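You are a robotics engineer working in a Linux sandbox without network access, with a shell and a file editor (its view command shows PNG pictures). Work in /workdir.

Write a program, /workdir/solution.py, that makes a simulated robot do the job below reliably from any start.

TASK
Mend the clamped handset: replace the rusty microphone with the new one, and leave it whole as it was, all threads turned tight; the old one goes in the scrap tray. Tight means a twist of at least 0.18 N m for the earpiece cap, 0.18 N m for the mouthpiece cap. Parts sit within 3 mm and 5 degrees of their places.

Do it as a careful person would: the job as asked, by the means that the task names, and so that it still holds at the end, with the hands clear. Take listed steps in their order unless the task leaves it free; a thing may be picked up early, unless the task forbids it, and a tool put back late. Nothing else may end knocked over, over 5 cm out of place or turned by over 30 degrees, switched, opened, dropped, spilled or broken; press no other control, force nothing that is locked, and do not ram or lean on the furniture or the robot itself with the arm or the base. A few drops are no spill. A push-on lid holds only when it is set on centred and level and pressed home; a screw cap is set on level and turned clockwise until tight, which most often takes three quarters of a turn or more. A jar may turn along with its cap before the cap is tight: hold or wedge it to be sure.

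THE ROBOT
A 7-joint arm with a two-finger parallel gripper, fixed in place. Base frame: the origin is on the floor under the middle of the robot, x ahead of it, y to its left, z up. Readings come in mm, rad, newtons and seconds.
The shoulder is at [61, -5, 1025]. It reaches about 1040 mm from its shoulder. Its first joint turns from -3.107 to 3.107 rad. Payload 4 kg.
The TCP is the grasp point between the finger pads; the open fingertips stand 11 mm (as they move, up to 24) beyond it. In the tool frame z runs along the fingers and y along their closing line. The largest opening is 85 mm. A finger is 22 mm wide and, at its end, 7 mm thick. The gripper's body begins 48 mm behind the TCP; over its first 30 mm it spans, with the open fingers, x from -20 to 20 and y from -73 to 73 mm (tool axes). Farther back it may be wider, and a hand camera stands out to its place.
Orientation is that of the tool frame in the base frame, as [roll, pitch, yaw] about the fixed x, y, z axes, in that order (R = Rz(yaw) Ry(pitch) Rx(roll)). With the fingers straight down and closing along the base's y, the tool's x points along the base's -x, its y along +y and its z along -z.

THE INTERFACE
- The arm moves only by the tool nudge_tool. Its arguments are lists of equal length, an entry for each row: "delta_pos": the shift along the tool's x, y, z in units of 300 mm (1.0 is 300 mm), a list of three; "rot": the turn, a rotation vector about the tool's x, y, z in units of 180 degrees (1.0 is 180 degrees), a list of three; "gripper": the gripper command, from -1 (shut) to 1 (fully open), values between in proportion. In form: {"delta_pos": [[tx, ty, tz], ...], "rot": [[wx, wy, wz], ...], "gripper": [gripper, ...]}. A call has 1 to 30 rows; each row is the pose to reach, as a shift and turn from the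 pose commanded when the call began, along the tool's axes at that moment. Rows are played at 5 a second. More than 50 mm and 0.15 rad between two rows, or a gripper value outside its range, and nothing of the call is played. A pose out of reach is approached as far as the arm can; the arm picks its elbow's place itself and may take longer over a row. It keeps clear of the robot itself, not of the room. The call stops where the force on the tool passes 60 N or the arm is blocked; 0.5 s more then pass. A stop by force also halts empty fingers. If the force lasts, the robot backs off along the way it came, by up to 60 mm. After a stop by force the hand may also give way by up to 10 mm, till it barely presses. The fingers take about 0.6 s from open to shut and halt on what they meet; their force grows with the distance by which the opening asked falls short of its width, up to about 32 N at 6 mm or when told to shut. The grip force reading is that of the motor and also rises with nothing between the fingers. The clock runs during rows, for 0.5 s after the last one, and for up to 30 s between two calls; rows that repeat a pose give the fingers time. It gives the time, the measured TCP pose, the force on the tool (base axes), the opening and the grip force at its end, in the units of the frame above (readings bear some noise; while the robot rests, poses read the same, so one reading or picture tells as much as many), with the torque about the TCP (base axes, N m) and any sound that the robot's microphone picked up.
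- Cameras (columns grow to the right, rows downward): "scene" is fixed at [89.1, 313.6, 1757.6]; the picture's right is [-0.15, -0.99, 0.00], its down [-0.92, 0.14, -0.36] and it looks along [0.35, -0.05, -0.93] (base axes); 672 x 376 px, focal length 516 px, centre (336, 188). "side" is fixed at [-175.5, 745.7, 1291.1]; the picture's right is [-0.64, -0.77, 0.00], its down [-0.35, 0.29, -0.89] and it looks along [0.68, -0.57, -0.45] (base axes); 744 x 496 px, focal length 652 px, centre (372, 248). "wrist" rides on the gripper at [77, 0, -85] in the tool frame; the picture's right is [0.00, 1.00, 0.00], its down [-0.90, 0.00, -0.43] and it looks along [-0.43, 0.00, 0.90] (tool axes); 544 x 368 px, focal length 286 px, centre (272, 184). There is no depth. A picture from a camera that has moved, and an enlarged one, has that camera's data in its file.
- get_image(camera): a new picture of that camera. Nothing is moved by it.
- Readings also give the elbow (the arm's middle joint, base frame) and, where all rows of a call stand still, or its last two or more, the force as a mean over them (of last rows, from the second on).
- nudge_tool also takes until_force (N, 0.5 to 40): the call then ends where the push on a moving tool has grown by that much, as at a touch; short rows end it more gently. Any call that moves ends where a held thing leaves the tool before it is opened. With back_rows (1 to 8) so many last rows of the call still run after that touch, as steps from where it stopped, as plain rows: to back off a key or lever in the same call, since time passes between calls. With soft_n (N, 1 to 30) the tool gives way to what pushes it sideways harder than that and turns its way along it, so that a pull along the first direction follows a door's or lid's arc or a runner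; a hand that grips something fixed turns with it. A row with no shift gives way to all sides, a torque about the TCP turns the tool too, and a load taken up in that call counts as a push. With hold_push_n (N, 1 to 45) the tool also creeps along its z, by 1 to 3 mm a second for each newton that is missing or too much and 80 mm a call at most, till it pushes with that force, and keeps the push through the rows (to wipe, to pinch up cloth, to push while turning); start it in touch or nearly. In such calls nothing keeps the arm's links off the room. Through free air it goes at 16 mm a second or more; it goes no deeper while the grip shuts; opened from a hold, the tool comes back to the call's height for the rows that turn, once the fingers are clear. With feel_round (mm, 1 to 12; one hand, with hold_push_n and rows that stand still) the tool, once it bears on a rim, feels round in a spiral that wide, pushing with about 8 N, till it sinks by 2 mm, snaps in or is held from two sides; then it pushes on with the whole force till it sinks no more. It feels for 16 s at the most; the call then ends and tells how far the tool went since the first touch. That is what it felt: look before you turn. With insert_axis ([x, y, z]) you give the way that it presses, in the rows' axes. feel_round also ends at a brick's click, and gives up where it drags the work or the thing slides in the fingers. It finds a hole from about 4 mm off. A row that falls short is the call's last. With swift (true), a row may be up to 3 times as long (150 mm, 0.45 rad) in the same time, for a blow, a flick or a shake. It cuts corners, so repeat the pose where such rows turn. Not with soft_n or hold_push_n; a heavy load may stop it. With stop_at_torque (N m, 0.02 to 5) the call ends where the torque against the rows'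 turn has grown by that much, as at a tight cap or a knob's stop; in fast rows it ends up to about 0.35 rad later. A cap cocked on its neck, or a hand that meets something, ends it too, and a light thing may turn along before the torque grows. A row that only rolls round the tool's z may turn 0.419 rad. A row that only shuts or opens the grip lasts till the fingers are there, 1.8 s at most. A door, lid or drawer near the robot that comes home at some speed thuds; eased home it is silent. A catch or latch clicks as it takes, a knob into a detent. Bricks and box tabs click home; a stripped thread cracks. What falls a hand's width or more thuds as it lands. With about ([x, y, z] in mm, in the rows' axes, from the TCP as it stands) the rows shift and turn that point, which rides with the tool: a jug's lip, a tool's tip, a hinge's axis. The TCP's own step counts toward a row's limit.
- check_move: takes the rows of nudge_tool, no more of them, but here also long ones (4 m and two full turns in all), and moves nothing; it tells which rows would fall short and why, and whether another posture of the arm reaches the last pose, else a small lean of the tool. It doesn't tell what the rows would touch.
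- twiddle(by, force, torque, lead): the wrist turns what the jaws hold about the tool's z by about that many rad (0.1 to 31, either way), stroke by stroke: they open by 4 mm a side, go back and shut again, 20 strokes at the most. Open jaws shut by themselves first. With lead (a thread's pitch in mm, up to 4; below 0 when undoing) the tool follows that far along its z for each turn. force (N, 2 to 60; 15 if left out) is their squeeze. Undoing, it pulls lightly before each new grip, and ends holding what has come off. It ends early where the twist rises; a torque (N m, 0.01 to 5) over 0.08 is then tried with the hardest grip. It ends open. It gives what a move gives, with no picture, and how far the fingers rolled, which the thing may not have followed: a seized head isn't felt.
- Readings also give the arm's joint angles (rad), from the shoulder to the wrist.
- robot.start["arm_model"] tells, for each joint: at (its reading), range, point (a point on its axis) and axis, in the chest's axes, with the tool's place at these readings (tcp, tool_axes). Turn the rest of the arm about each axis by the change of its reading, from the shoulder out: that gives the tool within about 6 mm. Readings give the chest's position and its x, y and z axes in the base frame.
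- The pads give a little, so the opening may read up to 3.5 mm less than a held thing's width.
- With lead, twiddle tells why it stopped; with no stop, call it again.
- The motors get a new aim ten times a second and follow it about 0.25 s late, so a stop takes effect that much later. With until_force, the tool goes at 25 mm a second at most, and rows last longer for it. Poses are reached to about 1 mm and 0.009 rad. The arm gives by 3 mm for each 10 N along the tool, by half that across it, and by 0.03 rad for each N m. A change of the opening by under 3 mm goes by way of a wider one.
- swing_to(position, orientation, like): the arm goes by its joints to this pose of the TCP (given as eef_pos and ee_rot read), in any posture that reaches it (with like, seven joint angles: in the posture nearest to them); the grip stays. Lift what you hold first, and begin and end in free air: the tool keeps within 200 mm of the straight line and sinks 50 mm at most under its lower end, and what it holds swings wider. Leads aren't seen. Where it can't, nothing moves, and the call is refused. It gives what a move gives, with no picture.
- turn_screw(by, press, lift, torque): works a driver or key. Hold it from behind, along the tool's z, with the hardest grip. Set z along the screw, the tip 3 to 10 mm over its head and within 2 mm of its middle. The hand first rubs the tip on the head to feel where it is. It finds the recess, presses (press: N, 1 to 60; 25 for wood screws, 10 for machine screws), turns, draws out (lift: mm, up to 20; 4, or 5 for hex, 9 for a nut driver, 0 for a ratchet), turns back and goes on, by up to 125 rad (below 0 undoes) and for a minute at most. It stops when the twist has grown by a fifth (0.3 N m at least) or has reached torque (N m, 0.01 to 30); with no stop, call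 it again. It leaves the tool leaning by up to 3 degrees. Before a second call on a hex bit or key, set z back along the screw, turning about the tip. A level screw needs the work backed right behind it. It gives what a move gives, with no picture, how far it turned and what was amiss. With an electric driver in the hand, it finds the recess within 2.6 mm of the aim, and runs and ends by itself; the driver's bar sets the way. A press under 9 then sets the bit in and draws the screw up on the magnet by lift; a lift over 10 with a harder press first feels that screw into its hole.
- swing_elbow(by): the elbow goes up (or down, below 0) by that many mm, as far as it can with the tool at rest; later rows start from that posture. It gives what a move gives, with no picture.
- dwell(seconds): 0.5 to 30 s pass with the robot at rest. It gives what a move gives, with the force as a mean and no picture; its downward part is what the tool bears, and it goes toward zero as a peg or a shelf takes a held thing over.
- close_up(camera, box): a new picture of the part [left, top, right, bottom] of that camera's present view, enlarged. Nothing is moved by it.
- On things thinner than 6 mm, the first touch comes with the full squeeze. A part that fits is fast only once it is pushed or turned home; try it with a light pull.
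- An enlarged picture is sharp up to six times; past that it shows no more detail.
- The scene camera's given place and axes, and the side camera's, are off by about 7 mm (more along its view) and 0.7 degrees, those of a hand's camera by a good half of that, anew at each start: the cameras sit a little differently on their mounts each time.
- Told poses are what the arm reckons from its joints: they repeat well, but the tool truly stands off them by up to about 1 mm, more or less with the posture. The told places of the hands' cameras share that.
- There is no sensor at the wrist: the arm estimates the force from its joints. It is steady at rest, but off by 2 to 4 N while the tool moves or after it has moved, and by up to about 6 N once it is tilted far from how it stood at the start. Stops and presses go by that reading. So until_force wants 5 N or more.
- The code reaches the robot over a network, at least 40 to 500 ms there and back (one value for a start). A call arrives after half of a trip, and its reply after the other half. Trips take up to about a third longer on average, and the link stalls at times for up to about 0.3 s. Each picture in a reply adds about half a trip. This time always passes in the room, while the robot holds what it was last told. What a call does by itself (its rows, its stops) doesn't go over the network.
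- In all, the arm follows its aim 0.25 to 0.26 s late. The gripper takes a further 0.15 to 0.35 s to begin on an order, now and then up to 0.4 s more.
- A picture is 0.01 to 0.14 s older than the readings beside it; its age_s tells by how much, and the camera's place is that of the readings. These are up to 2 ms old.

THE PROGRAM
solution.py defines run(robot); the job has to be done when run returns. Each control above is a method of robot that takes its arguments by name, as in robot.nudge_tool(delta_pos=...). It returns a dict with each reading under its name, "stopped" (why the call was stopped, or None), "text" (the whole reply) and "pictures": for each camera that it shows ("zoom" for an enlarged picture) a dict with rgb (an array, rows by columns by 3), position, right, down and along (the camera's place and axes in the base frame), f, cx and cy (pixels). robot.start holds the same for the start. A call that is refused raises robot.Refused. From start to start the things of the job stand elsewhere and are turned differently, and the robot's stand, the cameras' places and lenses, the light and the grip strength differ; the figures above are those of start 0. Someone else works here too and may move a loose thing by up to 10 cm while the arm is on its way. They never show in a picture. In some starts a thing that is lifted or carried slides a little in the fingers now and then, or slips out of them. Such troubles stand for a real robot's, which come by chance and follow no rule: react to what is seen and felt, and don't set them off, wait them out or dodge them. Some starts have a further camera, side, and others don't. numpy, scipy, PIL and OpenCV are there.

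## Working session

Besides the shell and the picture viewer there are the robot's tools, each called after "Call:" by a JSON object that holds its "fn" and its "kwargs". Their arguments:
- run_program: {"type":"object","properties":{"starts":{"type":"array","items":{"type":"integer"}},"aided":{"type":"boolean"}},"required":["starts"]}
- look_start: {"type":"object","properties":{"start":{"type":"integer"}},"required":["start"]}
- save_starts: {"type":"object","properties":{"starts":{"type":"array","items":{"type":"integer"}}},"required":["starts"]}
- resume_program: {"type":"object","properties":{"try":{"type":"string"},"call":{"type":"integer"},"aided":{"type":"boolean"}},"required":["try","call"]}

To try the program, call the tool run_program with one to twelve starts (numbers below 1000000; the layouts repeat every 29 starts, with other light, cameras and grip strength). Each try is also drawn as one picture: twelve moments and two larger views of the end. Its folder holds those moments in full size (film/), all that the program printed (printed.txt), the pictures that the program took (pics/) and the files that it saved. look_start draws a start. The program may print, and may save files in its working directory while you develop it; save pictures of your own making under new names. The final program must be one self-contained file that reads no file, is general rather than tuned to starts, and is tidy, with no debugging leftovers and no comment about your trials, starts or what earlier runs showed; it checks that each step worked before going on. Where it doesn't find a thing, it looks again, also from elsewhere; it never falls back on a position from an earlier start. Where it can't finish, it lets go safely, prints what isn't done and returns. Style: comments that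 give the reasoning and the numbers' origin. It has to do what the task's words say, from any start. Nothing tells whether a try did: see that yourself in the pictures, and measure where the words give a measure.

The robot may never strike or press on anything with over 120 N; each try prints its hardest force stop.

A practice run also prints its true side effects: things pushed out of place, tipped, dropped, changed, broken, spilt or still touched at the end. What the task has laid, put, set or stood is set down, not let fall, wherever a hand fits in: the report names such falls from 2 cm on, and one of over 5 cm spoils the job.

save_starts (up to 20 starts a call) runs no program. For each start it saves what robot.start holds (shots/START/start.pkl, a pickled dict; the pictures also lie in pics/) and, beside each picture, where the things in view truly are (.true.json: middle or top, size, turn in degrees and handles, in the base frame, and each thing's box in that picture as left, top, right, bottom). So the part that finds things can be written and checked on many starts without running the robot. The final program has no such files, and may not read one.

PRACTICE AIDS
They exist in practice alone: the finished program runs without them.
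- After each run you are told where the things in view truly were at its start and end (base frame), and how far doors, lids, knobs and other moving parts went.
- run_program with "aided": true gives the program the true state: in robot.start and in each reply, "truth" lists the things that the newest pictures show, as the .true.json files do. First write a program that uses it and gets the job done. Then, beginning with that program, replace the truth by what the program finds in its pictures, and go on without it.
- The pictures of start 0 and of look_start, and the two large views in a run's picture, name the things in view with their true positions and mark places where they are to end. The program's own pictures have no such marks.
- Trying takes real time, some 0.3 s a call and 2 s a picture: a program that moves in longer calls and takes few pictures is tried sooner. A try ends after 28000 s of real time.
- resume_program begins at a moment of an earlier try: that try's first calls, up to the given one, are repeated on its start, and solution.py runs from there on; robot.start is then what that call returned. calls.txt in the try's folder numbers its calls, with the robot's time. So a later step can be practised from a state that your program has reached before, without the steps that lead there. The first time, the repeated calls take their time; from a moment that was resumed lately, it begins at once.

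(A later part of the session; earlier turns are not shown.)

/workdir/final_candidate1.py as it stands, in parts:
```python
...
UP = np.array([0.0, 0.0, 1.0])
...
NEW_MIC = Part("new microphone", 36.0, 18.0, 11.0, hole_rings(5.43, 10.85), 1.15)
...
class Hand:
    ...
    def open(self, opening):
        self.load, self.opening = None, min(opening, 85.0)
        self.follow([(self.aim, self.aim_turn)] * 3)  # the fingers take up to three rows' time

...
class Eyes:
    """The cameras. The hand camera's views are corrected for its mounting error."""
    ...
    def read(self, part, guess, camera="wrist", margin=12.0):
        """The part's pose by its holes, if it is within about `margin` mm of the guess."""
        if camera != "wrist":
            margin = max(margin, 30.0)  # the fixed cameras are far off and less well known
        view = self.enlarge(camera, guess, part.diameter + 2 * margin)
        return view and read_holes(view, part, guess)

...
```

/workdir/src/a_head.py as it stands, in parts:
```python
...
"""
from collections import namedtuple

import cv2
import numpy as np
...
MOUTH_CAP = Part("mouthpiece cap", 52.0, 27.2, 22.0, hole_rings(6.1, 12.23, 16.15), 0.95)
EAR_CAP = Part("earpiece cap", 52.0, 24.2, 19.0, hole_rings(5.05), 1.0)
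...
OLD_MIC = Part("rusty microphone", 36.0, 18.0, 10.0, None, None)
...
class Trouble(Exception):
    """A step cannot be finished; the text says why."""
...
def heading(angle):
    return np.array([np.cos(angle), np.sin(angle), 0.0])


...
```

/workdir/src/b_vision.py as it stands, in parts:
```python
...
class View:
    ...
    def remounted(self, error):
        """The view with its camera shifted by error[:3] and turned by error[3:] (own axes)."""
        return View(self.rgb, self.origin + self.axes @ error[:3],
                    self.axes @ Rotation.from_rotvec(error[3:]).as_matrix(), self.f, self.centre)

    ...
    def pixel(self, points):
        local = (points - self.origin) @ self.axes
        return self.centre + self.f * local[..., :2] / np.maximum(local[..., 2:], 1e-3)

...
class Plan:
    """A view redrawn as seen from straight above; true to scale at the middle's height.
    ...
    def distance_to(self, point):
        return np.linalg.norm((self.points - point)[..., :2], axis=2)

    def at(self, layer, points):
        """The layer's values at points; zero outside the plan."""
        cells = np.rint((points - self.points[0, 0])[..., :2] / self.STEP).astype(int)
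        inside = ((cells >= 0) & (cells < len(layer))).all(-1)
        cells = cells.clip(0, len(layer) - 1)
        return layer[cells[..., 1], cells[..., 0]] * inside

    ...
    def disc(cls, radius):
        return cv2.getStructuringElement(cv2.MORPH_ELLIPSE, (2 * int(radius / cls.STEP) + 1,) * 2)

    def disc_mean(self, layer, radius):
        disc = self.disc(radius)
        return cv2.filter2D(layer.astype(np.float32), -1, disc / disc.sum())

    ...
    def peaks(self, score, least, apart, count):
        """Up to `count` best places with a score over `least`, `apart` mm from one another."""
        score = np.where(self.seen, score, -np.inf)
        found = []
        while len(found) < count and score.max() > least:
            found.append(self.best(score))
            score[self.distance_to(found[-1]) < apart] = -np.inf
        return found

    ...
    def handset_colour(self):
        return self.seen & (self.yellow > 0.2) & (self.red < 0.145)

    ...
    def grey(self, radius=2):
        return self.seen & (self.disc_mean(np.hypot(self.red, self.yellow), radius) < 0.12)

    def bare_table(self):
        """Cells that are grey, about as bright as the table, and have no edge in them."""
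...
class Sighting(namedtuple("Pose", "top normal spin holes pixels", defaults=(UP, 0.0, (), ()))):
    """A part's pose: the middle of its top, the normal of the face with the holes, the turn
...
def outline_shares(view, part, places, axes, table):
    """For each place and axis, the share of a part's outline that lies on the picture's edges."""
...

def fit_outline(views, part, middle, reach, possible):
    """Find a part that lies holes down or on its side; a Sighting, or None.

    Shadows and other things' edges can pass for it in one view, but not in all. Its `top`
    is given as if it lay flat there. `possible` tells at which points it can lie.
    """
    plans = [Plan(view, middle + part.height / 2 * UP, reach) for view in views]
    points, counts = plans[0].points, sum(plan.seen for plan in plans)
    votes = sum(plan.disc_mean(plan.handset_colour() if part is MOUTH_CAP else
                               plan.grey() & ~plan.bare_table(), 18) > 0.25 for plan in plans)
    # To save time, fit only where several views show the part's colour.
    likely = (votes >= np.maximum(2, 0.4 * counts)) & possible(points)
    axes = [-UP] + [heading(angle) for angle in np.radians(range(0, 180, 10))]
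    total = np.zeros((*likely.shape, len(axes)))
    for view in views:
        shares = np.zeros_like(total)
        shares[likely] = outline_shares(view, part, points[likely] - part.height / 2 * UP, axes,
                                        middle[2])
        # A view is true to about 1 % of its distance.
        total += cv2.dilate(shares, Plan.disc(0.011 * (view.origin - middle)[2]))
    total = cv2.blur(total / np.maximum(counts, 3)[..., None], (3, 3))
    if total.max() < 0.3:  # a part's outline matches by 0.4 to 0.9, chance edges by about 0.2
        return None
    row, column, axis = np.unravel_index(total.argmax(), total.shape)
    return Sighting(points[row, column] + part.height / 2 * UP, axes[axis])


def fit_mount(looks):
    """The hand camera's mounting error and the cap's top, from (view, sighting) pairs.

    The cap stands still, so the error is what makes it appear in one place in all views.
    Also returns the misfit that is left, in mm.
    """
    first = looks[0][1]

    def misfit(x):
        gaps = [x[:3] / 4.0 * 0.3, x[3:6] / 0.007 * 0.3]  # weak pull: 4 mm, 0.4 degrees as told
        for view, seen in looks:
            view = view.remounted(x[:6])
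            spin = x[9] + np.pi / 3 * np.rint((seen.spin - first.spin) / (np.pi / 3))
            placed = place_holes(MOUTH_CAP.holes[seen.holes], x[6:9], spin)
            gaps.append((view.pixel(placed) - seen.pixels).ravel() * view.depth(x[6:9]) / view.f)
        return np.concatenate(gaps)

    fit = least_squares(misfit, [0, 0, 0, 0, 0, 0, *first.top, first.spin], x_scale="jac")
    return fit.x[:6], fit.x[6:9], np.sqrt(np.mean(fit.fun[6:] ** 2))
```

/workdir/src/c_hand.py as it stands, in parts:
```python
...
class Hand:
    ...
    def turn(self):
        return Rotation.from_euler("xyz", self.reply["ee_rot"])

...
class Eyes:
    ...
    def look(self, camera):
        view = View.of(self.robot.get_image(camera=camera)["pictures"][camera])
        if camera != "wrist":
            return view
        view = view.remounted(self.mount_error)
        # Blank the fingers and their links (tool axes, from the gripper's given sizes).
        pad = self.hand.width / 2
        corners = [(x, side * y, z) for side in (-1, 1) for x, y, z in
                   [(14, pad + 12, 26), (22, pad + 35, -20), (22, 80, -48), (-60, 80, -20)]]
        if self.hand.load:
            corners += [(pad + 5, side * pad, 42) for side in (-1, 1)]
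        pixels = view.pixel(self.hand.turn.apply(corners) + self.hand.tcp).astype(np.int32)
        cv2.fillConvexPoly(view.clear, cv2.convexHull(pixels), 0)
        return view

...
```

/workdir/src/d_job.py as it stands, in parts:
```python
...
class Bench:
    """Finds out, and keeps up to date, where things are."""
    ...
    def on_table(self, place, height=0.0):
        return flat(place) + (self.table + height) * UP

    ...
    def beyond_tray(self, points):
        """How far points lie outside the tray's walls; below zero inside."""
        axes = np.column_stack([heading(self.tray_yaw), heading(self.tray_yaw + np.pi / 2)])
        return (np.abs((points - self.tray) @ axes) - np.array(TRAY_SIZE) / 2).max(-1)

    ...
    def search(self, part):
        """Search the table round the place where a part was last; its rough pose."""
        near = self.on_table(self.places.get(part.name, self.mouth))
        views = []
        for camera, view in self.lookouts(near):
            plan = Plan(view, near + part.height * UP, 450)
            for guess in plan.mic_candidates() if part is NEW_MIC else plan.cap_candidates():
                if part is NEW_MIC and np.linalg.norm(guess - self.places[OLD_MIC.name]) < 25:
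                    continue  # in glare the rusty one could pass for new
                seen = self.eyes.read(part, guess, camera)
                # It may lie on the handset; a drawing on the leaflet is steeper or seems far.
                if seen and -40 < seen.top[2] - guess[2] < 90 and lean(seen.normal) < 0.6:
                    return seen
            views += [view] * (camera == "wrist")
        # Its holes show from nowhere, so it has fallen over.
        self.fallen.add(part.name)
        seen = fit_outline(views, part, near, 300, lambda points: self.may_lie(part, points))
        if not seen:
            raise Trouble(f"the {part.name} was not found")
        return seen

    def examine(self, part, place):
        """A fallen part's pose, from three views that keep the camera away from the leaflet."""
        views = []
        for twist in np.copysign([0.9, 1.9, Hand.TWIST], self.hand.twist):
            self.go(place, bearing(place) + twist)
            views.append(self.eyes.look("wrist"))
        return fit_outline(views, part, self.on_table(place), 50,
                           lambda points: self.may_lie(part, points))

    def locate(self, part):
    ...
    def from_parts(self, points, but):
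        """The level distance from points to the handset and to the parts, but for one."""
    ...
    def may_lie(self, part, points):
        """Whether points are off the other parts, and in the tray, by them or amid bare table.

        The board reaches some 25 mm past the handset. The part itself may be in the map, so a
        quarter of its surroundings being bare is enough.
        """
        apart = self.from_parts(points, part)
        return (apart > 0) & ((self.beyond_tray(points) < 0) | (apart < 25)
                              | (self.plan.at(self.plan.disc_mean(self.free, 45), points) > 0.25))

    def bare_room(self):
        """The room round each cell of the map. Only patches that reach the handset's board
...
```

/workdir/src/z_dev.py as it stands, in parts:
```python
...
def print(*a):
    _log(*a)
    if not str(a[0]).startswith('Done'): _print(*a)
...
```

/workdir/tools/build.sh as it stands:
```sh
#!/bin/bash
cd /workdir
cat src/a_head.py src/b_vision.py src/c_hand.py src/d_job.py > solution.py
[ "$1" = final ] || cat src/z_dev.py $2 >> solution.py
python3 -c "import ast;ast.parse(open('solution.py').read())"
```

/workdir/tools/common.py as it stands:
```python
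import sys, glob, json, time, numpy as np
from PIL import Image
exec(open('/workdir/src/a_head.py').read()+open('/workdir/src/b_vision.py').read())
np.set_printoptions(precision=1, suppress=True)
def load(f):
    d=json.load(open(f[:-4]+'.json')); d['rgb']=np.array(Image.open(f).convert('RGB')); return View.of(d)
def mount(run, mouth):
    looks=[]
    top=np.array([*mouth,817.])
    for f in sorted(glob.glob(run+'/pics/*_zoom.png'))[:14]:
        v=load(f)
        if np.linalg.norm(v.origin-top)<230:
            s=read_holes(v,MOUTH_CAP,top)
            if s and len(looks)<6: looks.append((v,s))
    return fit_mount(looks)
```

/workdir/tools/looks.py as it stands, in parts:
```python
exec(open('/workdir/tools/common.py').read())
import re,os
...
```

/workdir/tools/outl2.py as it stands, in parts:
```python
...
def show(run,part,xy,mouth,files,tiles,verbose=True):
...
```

```bash
cd /workdir; awk '/> pick_up:new/{f=1} f' runs/021_start12/log.txt | grep -v -E "close_up|read new.*None" | cut -c1-200 | head -80; ls runs/021_start12/pics | grep wrist.png | tail -14
```

```text
  > pick_up:new
   #75 nudge t189.3 p[416.8, 210.8, 790.7] y2.037 w58.8 g0.0 Fz4.0 Tz0.0 j7 1.103   
      read new microphone [417.53 210.62 757.91] -> (array([417.75, 210.94, 757.94]), array([0.06, 0.04]), -7.3, 19)
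   #77 nudge t191.8 p[417.8, 211.2, 771.6] y2.037 w58.8 g0.0 Fz1.6 Tz-0.15 j7 1.082 {'until_force': 6.0}  
   #78 nudge t193.1 p[417.7, 211.0, 769.5] y2.037 w58.8 g0.1 Fz2.2 Tz-0.08 j7 1.08   
   #79 nudge t195.1 p[417.9, 211.0, 769.7] y2.037 w35.6 g21.6 Fz2.3 Tz-0.06 j7 1.08   
  < pick_up:new True
   #80 nudge t197.8 p[547.5, 272.6, 866.1] y2.028 w0.0 g16.4 Fz1.5 Tz-0.18 j7 1.264  stopped in row 8: the held thing left the tool; the commanded pose is now the measured one 
      TRUE new microphone [382.0, 188.0, 749.0] 15.0 180
the new microphone slipped out of the fingers; looking for it
   #81 nudge t199.2 p[547.4, 272.3, 867.3] y2.028 w0.0 g16.6 Fz1.3 Tz-0.22 j7 1.258   
   #82 nudge t201.4 p[547.4, 272.3, 867.2] y2.028 w85.3 g0.1 Fz1.6 Tz-0.19 j7 1.258   
  > locate:new
   #83 nudge t202.9 p[547.4, 272.3, 867.2] y2.028 w85.3 g0.0 Fz1.8 Tz-0.2 j7 1.258   
   #85 nudge t205.3 p[547.5, 271.7, 867.6] y1.529 w85.3 g0.0 Fz0.1 Tz0.02 j7 0.833   
  > search:new
   #87 get_image {'camera': 'wrist'}
   #95 get_image {'camera': 'scene'}
   #104 get_image {'camera': 'side'}
  > overlook
   #113 nudge t224.9 p[546.6, 272.1, 1079.2] y0.464 w85.3 g0.1 Fz1.3 Tz0.02 j7 -0.08   
  < overlook None
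   #114 get_image {'camera': 'wrist'}
   #123 get_image {'camera': 'scene'}
  > overlook
   #132 nudge t237.7 p[430.5, 214.0, 1079.7] y0.464 w85.3 g0.0 Fz0.3 Tz0.03 j7 -0.093   
  < overlook None
   #133 get_image {'camera': 'wrist'}
   #141 get_image {'camera': 'scene'}
  > overlook
   #150 nudge t250.5 p[371.4, 433.8, 1079.4] y0.864 w85.3 g0.0 Fz0.6 Tz-0.04 j7 -0.176   
  < overlook None
   #151 get_image {'camera': 'wrist'}
   #160 get_image {'camera': 'scene'}
  > overlook
   #169 nudge t265.1 p[570.7, 33.9, 1079.2] y0.066 w85.3 g0.0 Fz-1.3 Tz-0.36 j7 0.005   
  < overlook None
   #170 get_image {'camera': 'wrist'}
   #179 get_image {'camera': 'scene'}
  > overlook
   #188 nudge t278.7 p[663.3, 329.8, 1079.0] y0.466 w85.3 g0.0 Fz1.6 Tz-0.27 j7 -0.045   
  < overlook None
   #189 get_image {'camera': 'wrist'}
   #197 get_image {'camera': 'scene'}
  > overlook
   #206 nudge t293.1 p[184.5, 582.1, 1079.4] y1.264 w85.3 g0.0 Fz3.3 Tz-0.18 j7 -0.168   
  < overlook None
   #207 get_image {'camera': 'wrist'}
   #216 get_image {'camera': 'scene'}
  > overlook
   #225 nudge t310.0 p[577.3, -203.2, 1079.3] y-0.337 w85.3 g0.0 Fz-0.1 Tz-0.2 j7 0.182   
  < overlook None
   #226 get_image {'camera': 'wrist'}
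   #231 get_image {'camera': 'scene'}
      outline flat 0.26 side 0.22
Stopped: the new microphone was not found. Not done: seat the new microphone; screw the mouthpiece cap on tight; make sure that the earpiece cap is tight
   #240 nudge t326.4 p[577.2, -203.7, 970.0] y-0.337 w85.3 g0.2 Fz2.7 Tz-0.2 j7 0.211   
t=326.4 calls=240 overlook=10 find_tray=1 search:new=2 parking_spot=2 locate:mouthpiece=2 pick_up:mouthpiece=1 lower=2 locate:rusty=2 find_rust=2 pick_up:rusty=1 locate:new=2 pick_up:new=1
066_wrist.png
067_wrist.png
075_wrist.png
085_wrist.png
086_wrist.png
089_wrist.png
104_wrist.png
132_wrist.png
151_wrist.png
169_wrist.png
189_wrist.png
209_wrist.png
227_wrist.png
246_wrist.png
```

```bash
cd /workdir && cat > tools/mark.py <<'E'
exec(open('/workdir/tools/common.py').read())
run=sys.argv[1]; c=np.array([float(x) for x in sys.argv[2].split(',')]); names=sys.argv[3:]
ims=[]
for n in names:
    v=load(f'runs/{run}/pics/{n}_wrist.png'); im=v.rgb.copy(); p=v.pixel(c)
    cv2.circle(im,(int(p[0]),int(p[1])),30,(0,255,255),1); cv2.putText(im,n,(5,20),0,0.7,(255,255,0),2); ims.append(im)
while len(ims)%3: ims.append(ims[0]*0)
Image.fromarray(np.vstack([np.hstack(ims[i:i+3]) for i in range(0,len(ims),3)])).save('/workdir/marked.png')
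E
python3 tools/mark.py 021_start12 382,188,755 104 132 151 169 189 209
```

```text
(no output)
```

View /workdir/marked.png

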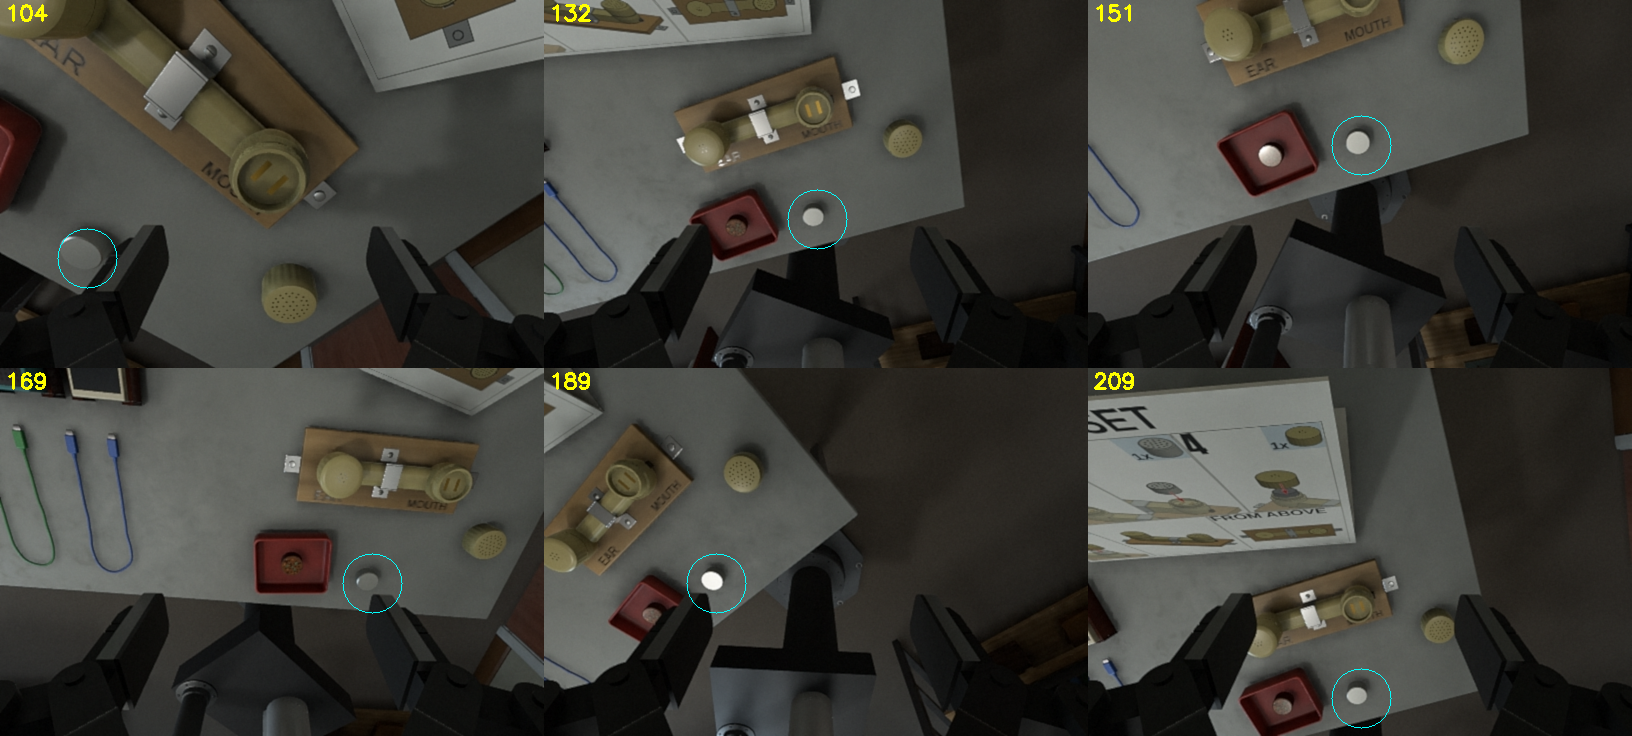

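```bash
cd /workdir && ls runs/021_start12/pics | grep wrist.png | tr '\n' ' '; grep -E "get_image|^  [>]" runs/021_start12/log.txt | head -50 | tr '\n' ' ' | sed 's/get_image//g; s/{.camera.://g'; cat > tools/r12.py <<'E'
exec(open('/workdir/tools/common.py').read())
base=open('/workdir/src/b_vision.py').read().replace("    if total.max() < 0.3:","    print(' flat %.2f side %.2f'%(total[...,0].max(),total[...,1:].max()),likely.sum(),end=' ')\n    if total.max() < -1:")
exec(base)
run='runs/021_start12'
err,top,mis=mount(run,(548,272)); z=top[2]-77.2
L=lambda n:load(f'{run}/pics/{n}_wrist.png').remounted(err)
vs=[L(n) for n in '104 132 151 169 189 209 227 246'.split()]
c=np.array([382,188,z])
print(fit_outline(vs,NEW_MIC,c,30,lambda P:np.ones(P.shape[:-1],bool)))
for v in vs:
    print(fit_outline([v]*3,NEW_MIC,c,12,lambda P:np.ones(P.shape[:-1],bool)).top, v.pixel(c))
E
python3 tools/r12.py
```

```text
000_wrist.png 001_wrist.png 025_wrist.png 026_wrist.png 029_wrist.png 030_wrist.png 031_wrist.png 048_wrist.png 063_wrist.png 066_wrist.png 067_wrist.png 075_wrist.png 085_wrist.png 086_wrist.png 089_wrist.png 104_wrist.png 132_wrist.png 151_wrist.png 169_wrist.png 189_wrist.png 209_wrist.png 227_wrist.png 246_wrist.png    #1   'wrist'}    #2   'scene'}   > overlook    #21   'wrist'}    #22   'wrist'}   > overlook    #25   'wrist'}   > find_tray    #26   'wrist'}   > search:new    #27   'wrist'}   > parking_spot   > locate:mouthpiece   > pick_up:mouthpiece   > parking_spot    #40   'wrist'}   > lower   > locate:mouthpiece   > locate:rusty   > find_rust    #52   'wrist'}   > overlook    #54   'wrist'}    #55   'wrist'}   > pick_up:rusty    #62   'wrist'}   > lower   > locate:rusty   > find_rust    #70   'wrist'}    #71   'wrist'}   > locate:new    #74   'wrist'}   > pick_up:new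   > locate:new   > search:new    #87   'wrist'}    #95   'scene'}    #104   'side'}   > overlook    #114   'wrist'}    #123   'scene'}   > overlook    #133   'wrist'}    #141   'scene'}   > overlook    #151   'wrist'}    #160   'scene'}   > overlook    #170   'wrist'}  flat 0.51 side 0.27 892 Sighting(top=array([380. , 190. , 757.7]), normal=array([-0., -0., -1.]), spin=0.0, holes=(), pixels=())
 flat 0.55 side 0.46 109 [380.  190.  757.7] [ 95.1 242.8]
 flat 0.77 side 0.51 104 [378.  190.  757.7] [271.3 211. ]
 flat 0.52 side 0.26 23 [386.  188.  757.7] [271.4 138.8]
 flat 0.63 side 0.45 108 [376.  190.  757.7] [367.2 207.4]
 flat 0.74 side 0.46 139 [378.  192.  757.7] [173.5 207.5]
 flat 0.78 side 0.55 126 [374.  192.  757.7] [272.  320.1]
 flat 0.09 side 0.37 169 [390.  200.  757.7] [429.6 269. ]
 flat 0.02 side 0.25 169 [370.  188.  757.7] [112.9 267.5]
```

```bash
cd /workdir && cat >> tools/r12.py <<'E'
free=None; ims=[]
m=np.array([548,272,z])
for n in ('025','029','048','089'):
    v=L(n); 
    # rough finger mask as in Eyes.look
    w={'025':85,'029':85,'048':52,'089':50}[n]; pad=w/2
    R=v.axes@np.array([[0,1,0],[-0.9,0,-0.43],[-0.43,0,0.9]]); tcp=v.origin-R@[77,0,-85]
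    corners=[(x,s*y,zz) for s in(-1,1) for x,y,zz in [(14,pad+12,26),(22,pad+35,-20),(22,80,-48),(-60,80,-20)]]
    cv2.fillConvexPoly(v.clear,cv2.convexHull(v.pixel(np.array(corners)@R.T+tcp).astype(np.int32)),0)
    pl=Plan(v,m,400); free=np.where(pl.seen,pl.bare_table(),False if free is None else free)
    print(n,pl.at(pl.disc_mean(free,45),c))
    im=np.dstack([free*200]*3).astype(np.uint8); im[pl.distance_to(c)<6]=(255,0,0); ims.append(im)
Image.fromarray(np.vstack([np.hstack(ims),cv2.resize(np.hstack([L(n).rgb for n in ('025','029','048','089')]),(1604,271))])).save('marked.png')
E
python3 tools/r12.py | tail -4
```

```text
025 0.2306214
029 0.93273544
048 0.93273544
089 0.8782832
```

View /workdir/marked.png

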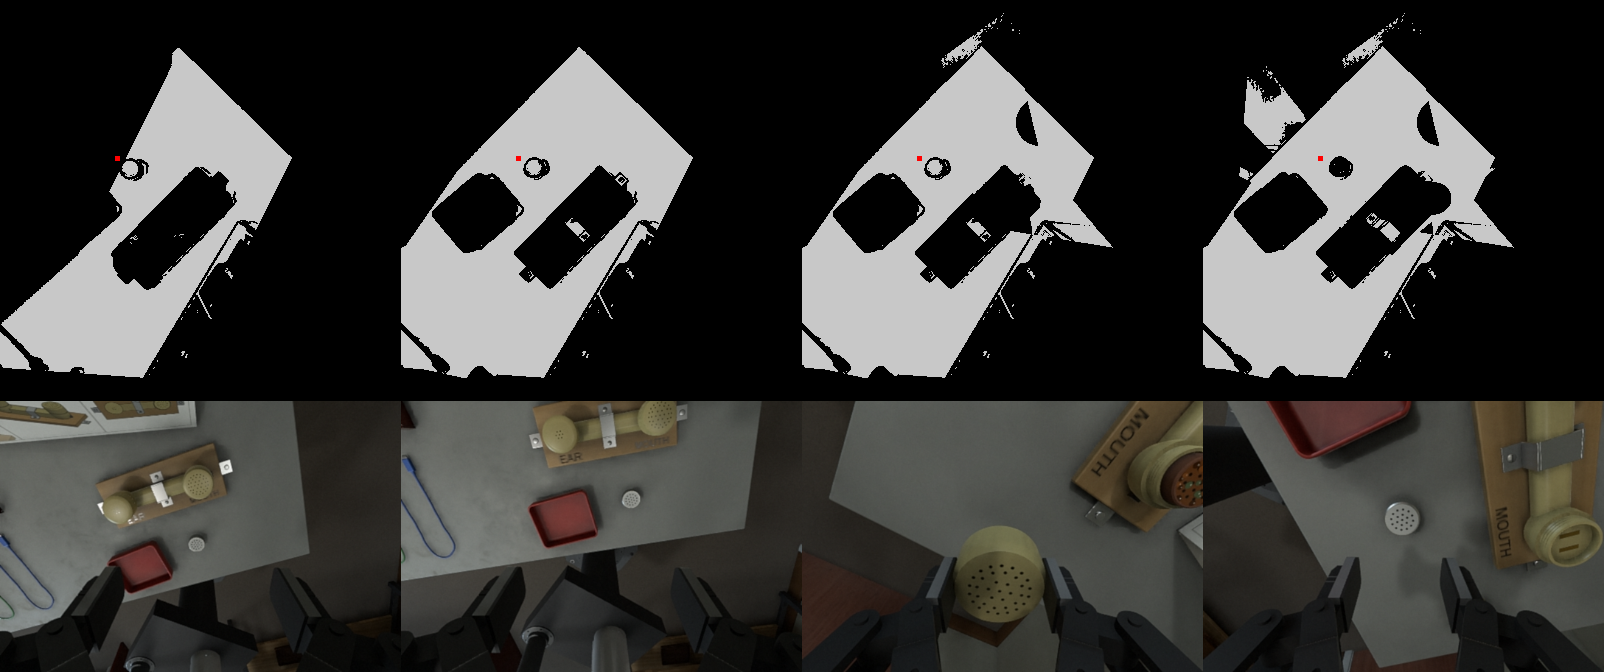

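```bash
cd /workdir && cat >> tools/common.py <<'E'
def mask(v,w=85):
    pad=w/2
    R=v.axes@np.array([[0,1,0],[-0.9,0,-0.43],[-0.43,0,0.9]]); tcp=v.origin-R@[77,0,-85]
    corners=[(x,s*y,zz) for s in(-1,1) for x,y,zz in [(14,pad+12,26),(22,pad+35,-20),(22,80,-48),(-60,80,-20)]]
    cv2.fillConvexPoly(v.clear,cv2.convexHull(v.pixel(np.array(corners)@R.T+tcp).astype(np.int32)),0)
    return v
E
cat > tools/r12b.py <<'E'
exec(open('/workdir/tools/r12.py').read().split("print(fit_outline")[0])
vs=[mask(v) for v in vs]
near=np.array([547.5,272,z])
print(fit_outline(vs,NEW_MIC,near,300,lambda P:np.linalg.norm((P-c)[...,:2],axis=2)<30))
print(fit_outline(vs,NEW_MIC,c,30,lambda P:np.ones(P.shape[:-1],bool)))
for v in vs:
    pl=Plan(v,near+9*UP,300); pc=Plan(v,c+9*UP,30)
    print(pl.at(pl.seen,c), 'vote %.2f'%pl.at(pl.disc_mean(pl.grey()&~pl.bare_table(),18),c), 'grey %.2f'%pl.at(pl.disc_mean(pl.grey(),18),c),'vote small plan %.2f'%pc.at(pc.disc_mean(pc.grey()&~pc.bare_table(),18),c), 'bright rel', pl.at(pl.bright,c)-np.median(pl.bright[pl.grey()]))
E
python3 tools/r12b.py
```

```text
 flat 0.37 side 0.21 194 Sighting(top=array([389.5, 188. , 757.7]), normal=array([-0., -0., -1.]), spin=0.0, holes=(), pixels=())
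 flat 0.36 side 0.20 222 Sighting(top=array([390. , 188. , 757.7]), normal=array([-0., -0., -1.]), spin=0.0, holes=(), pixels=())
False vote 0.00 grey 0.00 vote small plan 0.00 bright rel 0.333313
False vote -0.00 grey 0.00 vote small plan -0.00 bright rel 0.6097889
True vote 0.99 grey 1.00 vote small plan 0.99 bright rel 0.6215973
False vote 0.03 grey 0.10 vote small plan 0.02 bright rel 0.20270586
False vote 0.11 grey 0.11 vote small plan 0.13 bright rel 1.0458603
False vote 0.00 grey 0.00 vote small plan 0.00 bright rel 0.68718576
False vote 0.00 grey 0.00 vote small plan 0.00 bright rel -1.597543
False vote 0.00 grey -0.00 vote small plan 0.00 bright rel -1.1515136
```

```bash
cd /workdir && cat > tools/maskt.py <<'E'
exec(open('/workdir/tools/common.py').read())
def shapes(width,load):
    pad=width/2
    finger=np.array([(14,pad-4,28),(14,pad+12,28),(22,pad+35,-20),(22,80,-48),(-60,80,-20),(-14,pad-4,-48),(-14,pad-4,28)])
    out=[finger,finger*(1,-1,1)]
    if load: out.append([(x,s*pad,z) for s in(-1,1) for x,z in((pad+5,42),(pad+5,0),(-pad,0))])
    return out
ims=[]
for f,w,ld in [('021_start12/pics/132',85,0),('021_start12/pics/104',85,0),('020_start28/pics/062',66.5,0),('021_start12/pics/089',50,0),('021_start12/pics/048',52,1),('021_start12/pics/075',36,1)]:
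    v=load('runs/'+f+'_wrist.png'); im=(255*(v.rgb/255.)**0.5).astype(np.uint8)
    R=v.axes@np.array([[0,1,0],[-0.9,0,-0.43],[-0.43,0,0.9]]); tcp=v.origin-R@[77,0,-85]
    for s in shapes(w,ld):
        cv2.polylines(im,[cv2.convexHull(v.pixel(np.array(s)@R.T+tcp).astype(np.int32))],True,(0,255,255),1)
    ims.append(im)
Image.fromarray(np.vstack([np.hstack(ims[i:i+3]) for i in range(0,len(ims),3)])).save('/workdir/marked.png')
E
python3 tools/maskt.py
```

```text
(no output)
```

View /workdir/marked.png

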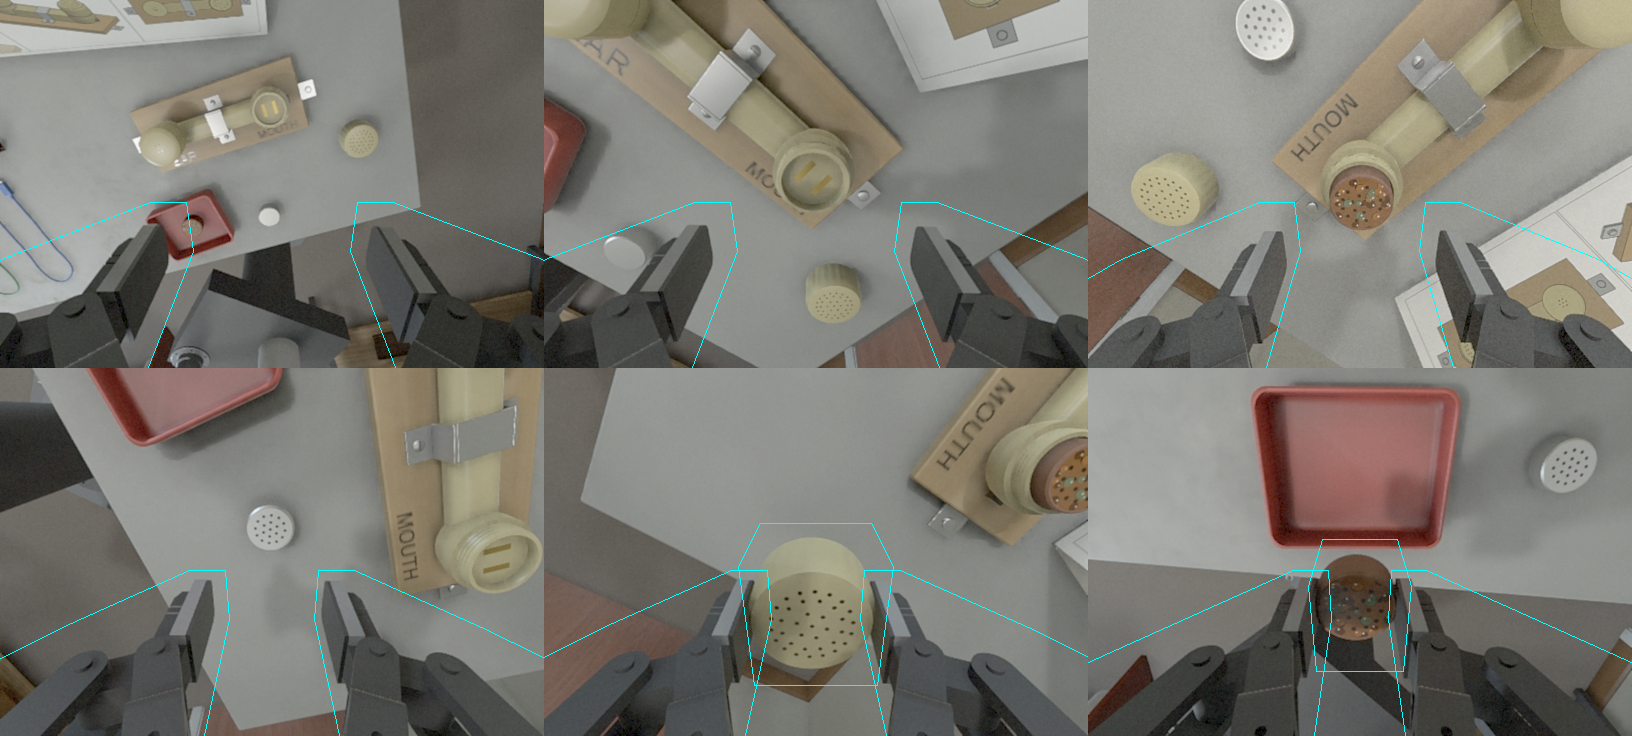

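```bash
cd /workdir && python3 - <<'E'
def edit(p, pairs):
    s=open(p).read()
    for a,b in pairs:
        assert s.count(a)==1, (p,a,s.count(a))
        s=s.replace(a,b)
    open(p,'w').write(s)
s=open('src/c_hand.py').read()
old=s[s.index("        # Blank the fingers and their links"):s.index("        return view\n\n    def enlarge")]
edit('src/c_hand.py',[(old,'''        # Blank each finger with its links (tool axes, from the gripper's given sizes).
        pad = self.hand.width / 2
        finger = np.array([(14, pad - 4, 26), (-14, pad - 4, 26), (-14, pad - 8, -48),
                           (14, pad + 12, 26), (22, pad + 35, -20), (22, 80, -48), (-60, 80, -20)])
        shapes = [finger, finger * (1, -1, 1)]
        if self.hand.load:  # then also all that is between them and just beyond
            shapes = [np.vstack([*shapes, (pad + 5, pad, 42), (pad + 5, -pad, 42)])]
        for corners in shapes:
            pixels = view.pixel(self.hand.turn.apply(corners) + self.hand.tcp).astype(np.int32)
            cv2.fillConvexPoly(view.clear, cv2.convexHull(pixels), 0)
''')])
s=open('src/b_vision.py').read()
old=s[s.index("def fit_outline("):s.index("def fit_mount(")]
edit('src/b_vision.py',[(old,'''def fit_outline(views, part, middle, reach, possible, least):
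    """The likeliest poses of a part that lies holes down or on its side, best first.

    Shadows and other things' edges can pass for it in one view, but not in all. A pose's
    `top` is given as if the part lay flat there. `possible` tells at which points it can
    lie, and `least` what share of its outline must show.
    """
    plans = [Plan(view, middle + part.height / 2 * UP, reach) for view in views]
    grid, counts = plans[0], sum(plan.seen for plan in plans)
    # To save time, fit only where a good share of the views show the part's colour.
    votes = sum(plan.disc_mean(plan.handset_colour() if part is MOUTH_CAP else
                               plan.grey() & ~plan.bare_table(), 18) > 0.25 for plan in plans)
    likely = (votes > 0.35 * counts) & possible(grid.points)
    places = grid.points[likely] - part.height / 2 * UP
    axes = [-UP] + [heading(angle) for angle in np.radians(range(0, 180, 10))]
    total = np.zeros((*likely.shape, len(axes)))
    for view in views:
        shares = np.zeros_like(total)
        shares[likely] = outline_shares(view, part, places, axes, middle[2])
        # A view is true to about 1 % of its distance.
        total += cv2.dilate(shares, Plan.disc(0.011 * (view.origin - middle)[2]))
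    total = cv2.blur(total / np.maximum(counts, 2)[..., None], (3, 3))  # a lone view counts half
    return [Sighting(point + part.height / 2 * UP, axes[grid.at(total.argmax(2), point)])
            for point in grid.peaks(total.max(2), least, part.diameter, 4)]


'''),
('''        score = np.where(self.seen, score, -np.inf)
        found = []
''','''        found = []
'''),
('''            score[self.distance_to(found[-1]) < apart] = -np.inf
''','''            score = np.where(self.distance_to(found[-1]) < apart, -np.inf, score)
''')])
edit('src/d_job.py',[
('''        seen = fit_outline(views, part, near, 300, lambda points: self.may_lie(part, points))
        if not seen:
            raise Trouble(f"the {part.name} was not found")
        return seen
''','''        for guess in fit_outline(views, part, near, 300, partial(self.may_lie, part), 0.15):
            seen = self.examine(part, guess.top)  # from so far, even a faint match is worth it
            if seen:
                return seen
        raise Trouble(f"the {part.name} was not found")
'''),
('''        return fit_outline(views, part, self.on_table(place), 50,
                           lambda points: self.may_lie(part, points))
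''','''        # From close by a part's outline matches by 0.4 to 0.9, chance edges by up to about 0.25.
        poses = fit_outline(views, part, self.on_table(place), 50, partial(self.may_lie, part), 0.3)
        return poses[0] if poses else None
'''),
('''        apart = self.from_parts(points, part)
        return (apart > 0) & ((self.beyond_tray(points) < 0) | (apart < 25)
                              | (self.plan.at(self.plan.disc_mean(self.free, 45), points) > 0.25))
''','''        apart = self.from_parts(points, part)
        bare = self.plan.at(self.plan.disc_mean(self.bare_room() > 0, 45), points)
        return (apart > 0) & ((self.beyond_tray(points) < 0) | (apart < 25) | (bare > 0.25))
'''),
])
edit('src/a_head.py',[('from collections import namedtuple\n','from collections import namedtuple\nfrom functools import partial\n')])
s=open('tools/common.py').read()
s=s[:s.index('def mask(')]+'''def mask(v,w=85):
    pad=w/2
    R=v.axes@np.array([[0,1,0],[-0.9,0,-0.43],[-0.43,0,0.9]]); tcp=v.origin-R@[77,0,-85]
    finger = np.array([(14, pad - 4, 26), (-14, pad - 4, 26), (-14, pad - 8, -48),(14, pad + 12, 26), (22, pad + 35, -20), (22, 80, -48), (-60, 80, -20)])
    for c in (finger, finger*(1,-1,1)):
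        cv2.fillConvexPoly(v.clear,cv2.convexHull(v.pixel(c@R.T+tcp).astype(np.int32)),0)
    return v
'''
open('tools/common.py','w').write(s)
E
cat > tools/r12c.py <<'E'
exec(open('/workdir/tools/common.py').read()); exec(open('src/c_hand.py').read()); exec(open('src/d_job.py').read())
run='runs/021_start12'
err,top,mis=mount(run,(548,272)); z=top[2]-77.2
L=lambda n,w=85:mask(load(f'{run}/pics/{n}_wrist.png').remounted(err),w)
b=Bench(None,None); b.table=z; b.mouth=top; b.ear=np.array([442,378,814.]); b.tray=np.array([305,297,744.]); b.tray_yaw=np.radians(140)
b.places={MOUTH_CAP.name:np.array([562,131,767.]),OLD_MIC.name:np.array([304,296,762.]),EAR_CAP.name:b.ear}
ims=[]
for n,w in (('025',85),('029',85),('089',50)):
    b.plan=Plan(L(n,w),b.on_table(top),400); b.free=np.where(b.plan.seen,b.plan.bare_table(),False if b.free is None else b.free)
    ims.append(np.dstack([b.free*120+(b.bare_room()>0)*120,b.free*120+(b.bare_room()>0)*120,b.may_lie(NEW_MIC,b.plan.points)*255]).astype(np.uint8))
Image.fromarray(np.hstack(ims)).save('marked.png')
vs=[L(n) for n in '104 132 151 169 189 209 227 246'.split()]
_b=cv2.blur
def bl(a,k):
    global T; T=_b(a,k); return T
cv2.blur=bl
t=time.time(); near=np.array([547.5,272,z])
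for s in fit_outline(vs,NEW_MIC,near,300,partial(b.may_lie,NEW_MIC),0.15): print(s.top,s.normal,Plan(vs[0],near,300).at(T.max(2),s.top))
print(time.time()-t)
E
python3 tools/r12c.py; tools/build.sh final; awk 'length>100{print FILENAME": "FNR": "length}' solution.py
```

```text
[379.5 190.  757.7] [-0. -0. -1.] 0.9163743490288073
[339.5 118.  757.7] [-0.5  0.9  0. ] 0.2563206261866929
[519.5 340.  757.7] [0.6 0.8 0. ] 0.23048960315471603
[447.5   4.  757.7] [-0.6  0.8  0. ] 0.17564931029687783
4.323542594909668
```

View /workdir/marked.png

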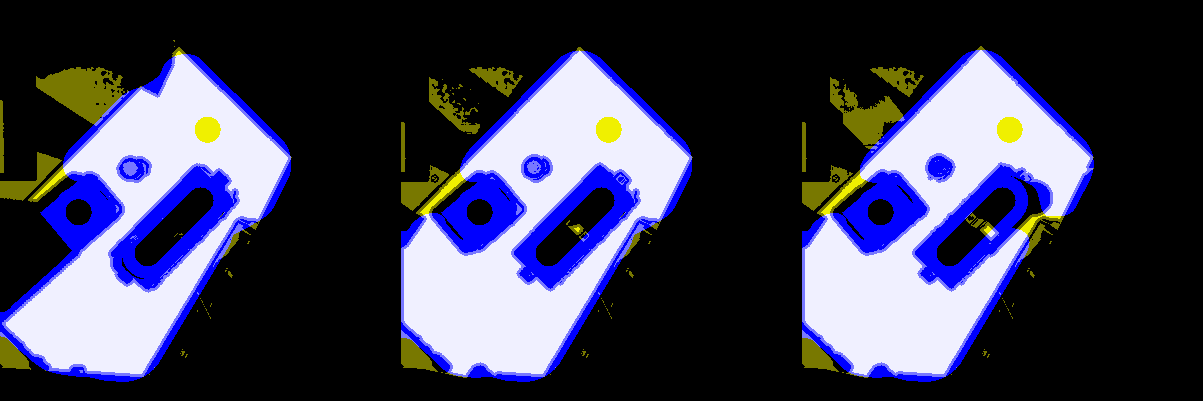

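```bash
cd /workdir && python3 - <<'E'
p='src/d_job.py'
s=open(p).read()
s=s.replace("(apart < 25) | (bare > 0.25)","(apart < 40) | (bare > 0.25)")
s=s.replace('''        The board reaches some 25 mm past the handset. The part itself may be in the map, so a
        quarter of its surroundings being bare is enough.
''','''        The board and what the handset hides reach some 40 mm past it. The part itself may be
        in the map, so it is enough that a quarter of its surroundings is bare.
''')
open(p,'w').write(s)
E
tools/build.sh
```

```text
(no output)
```

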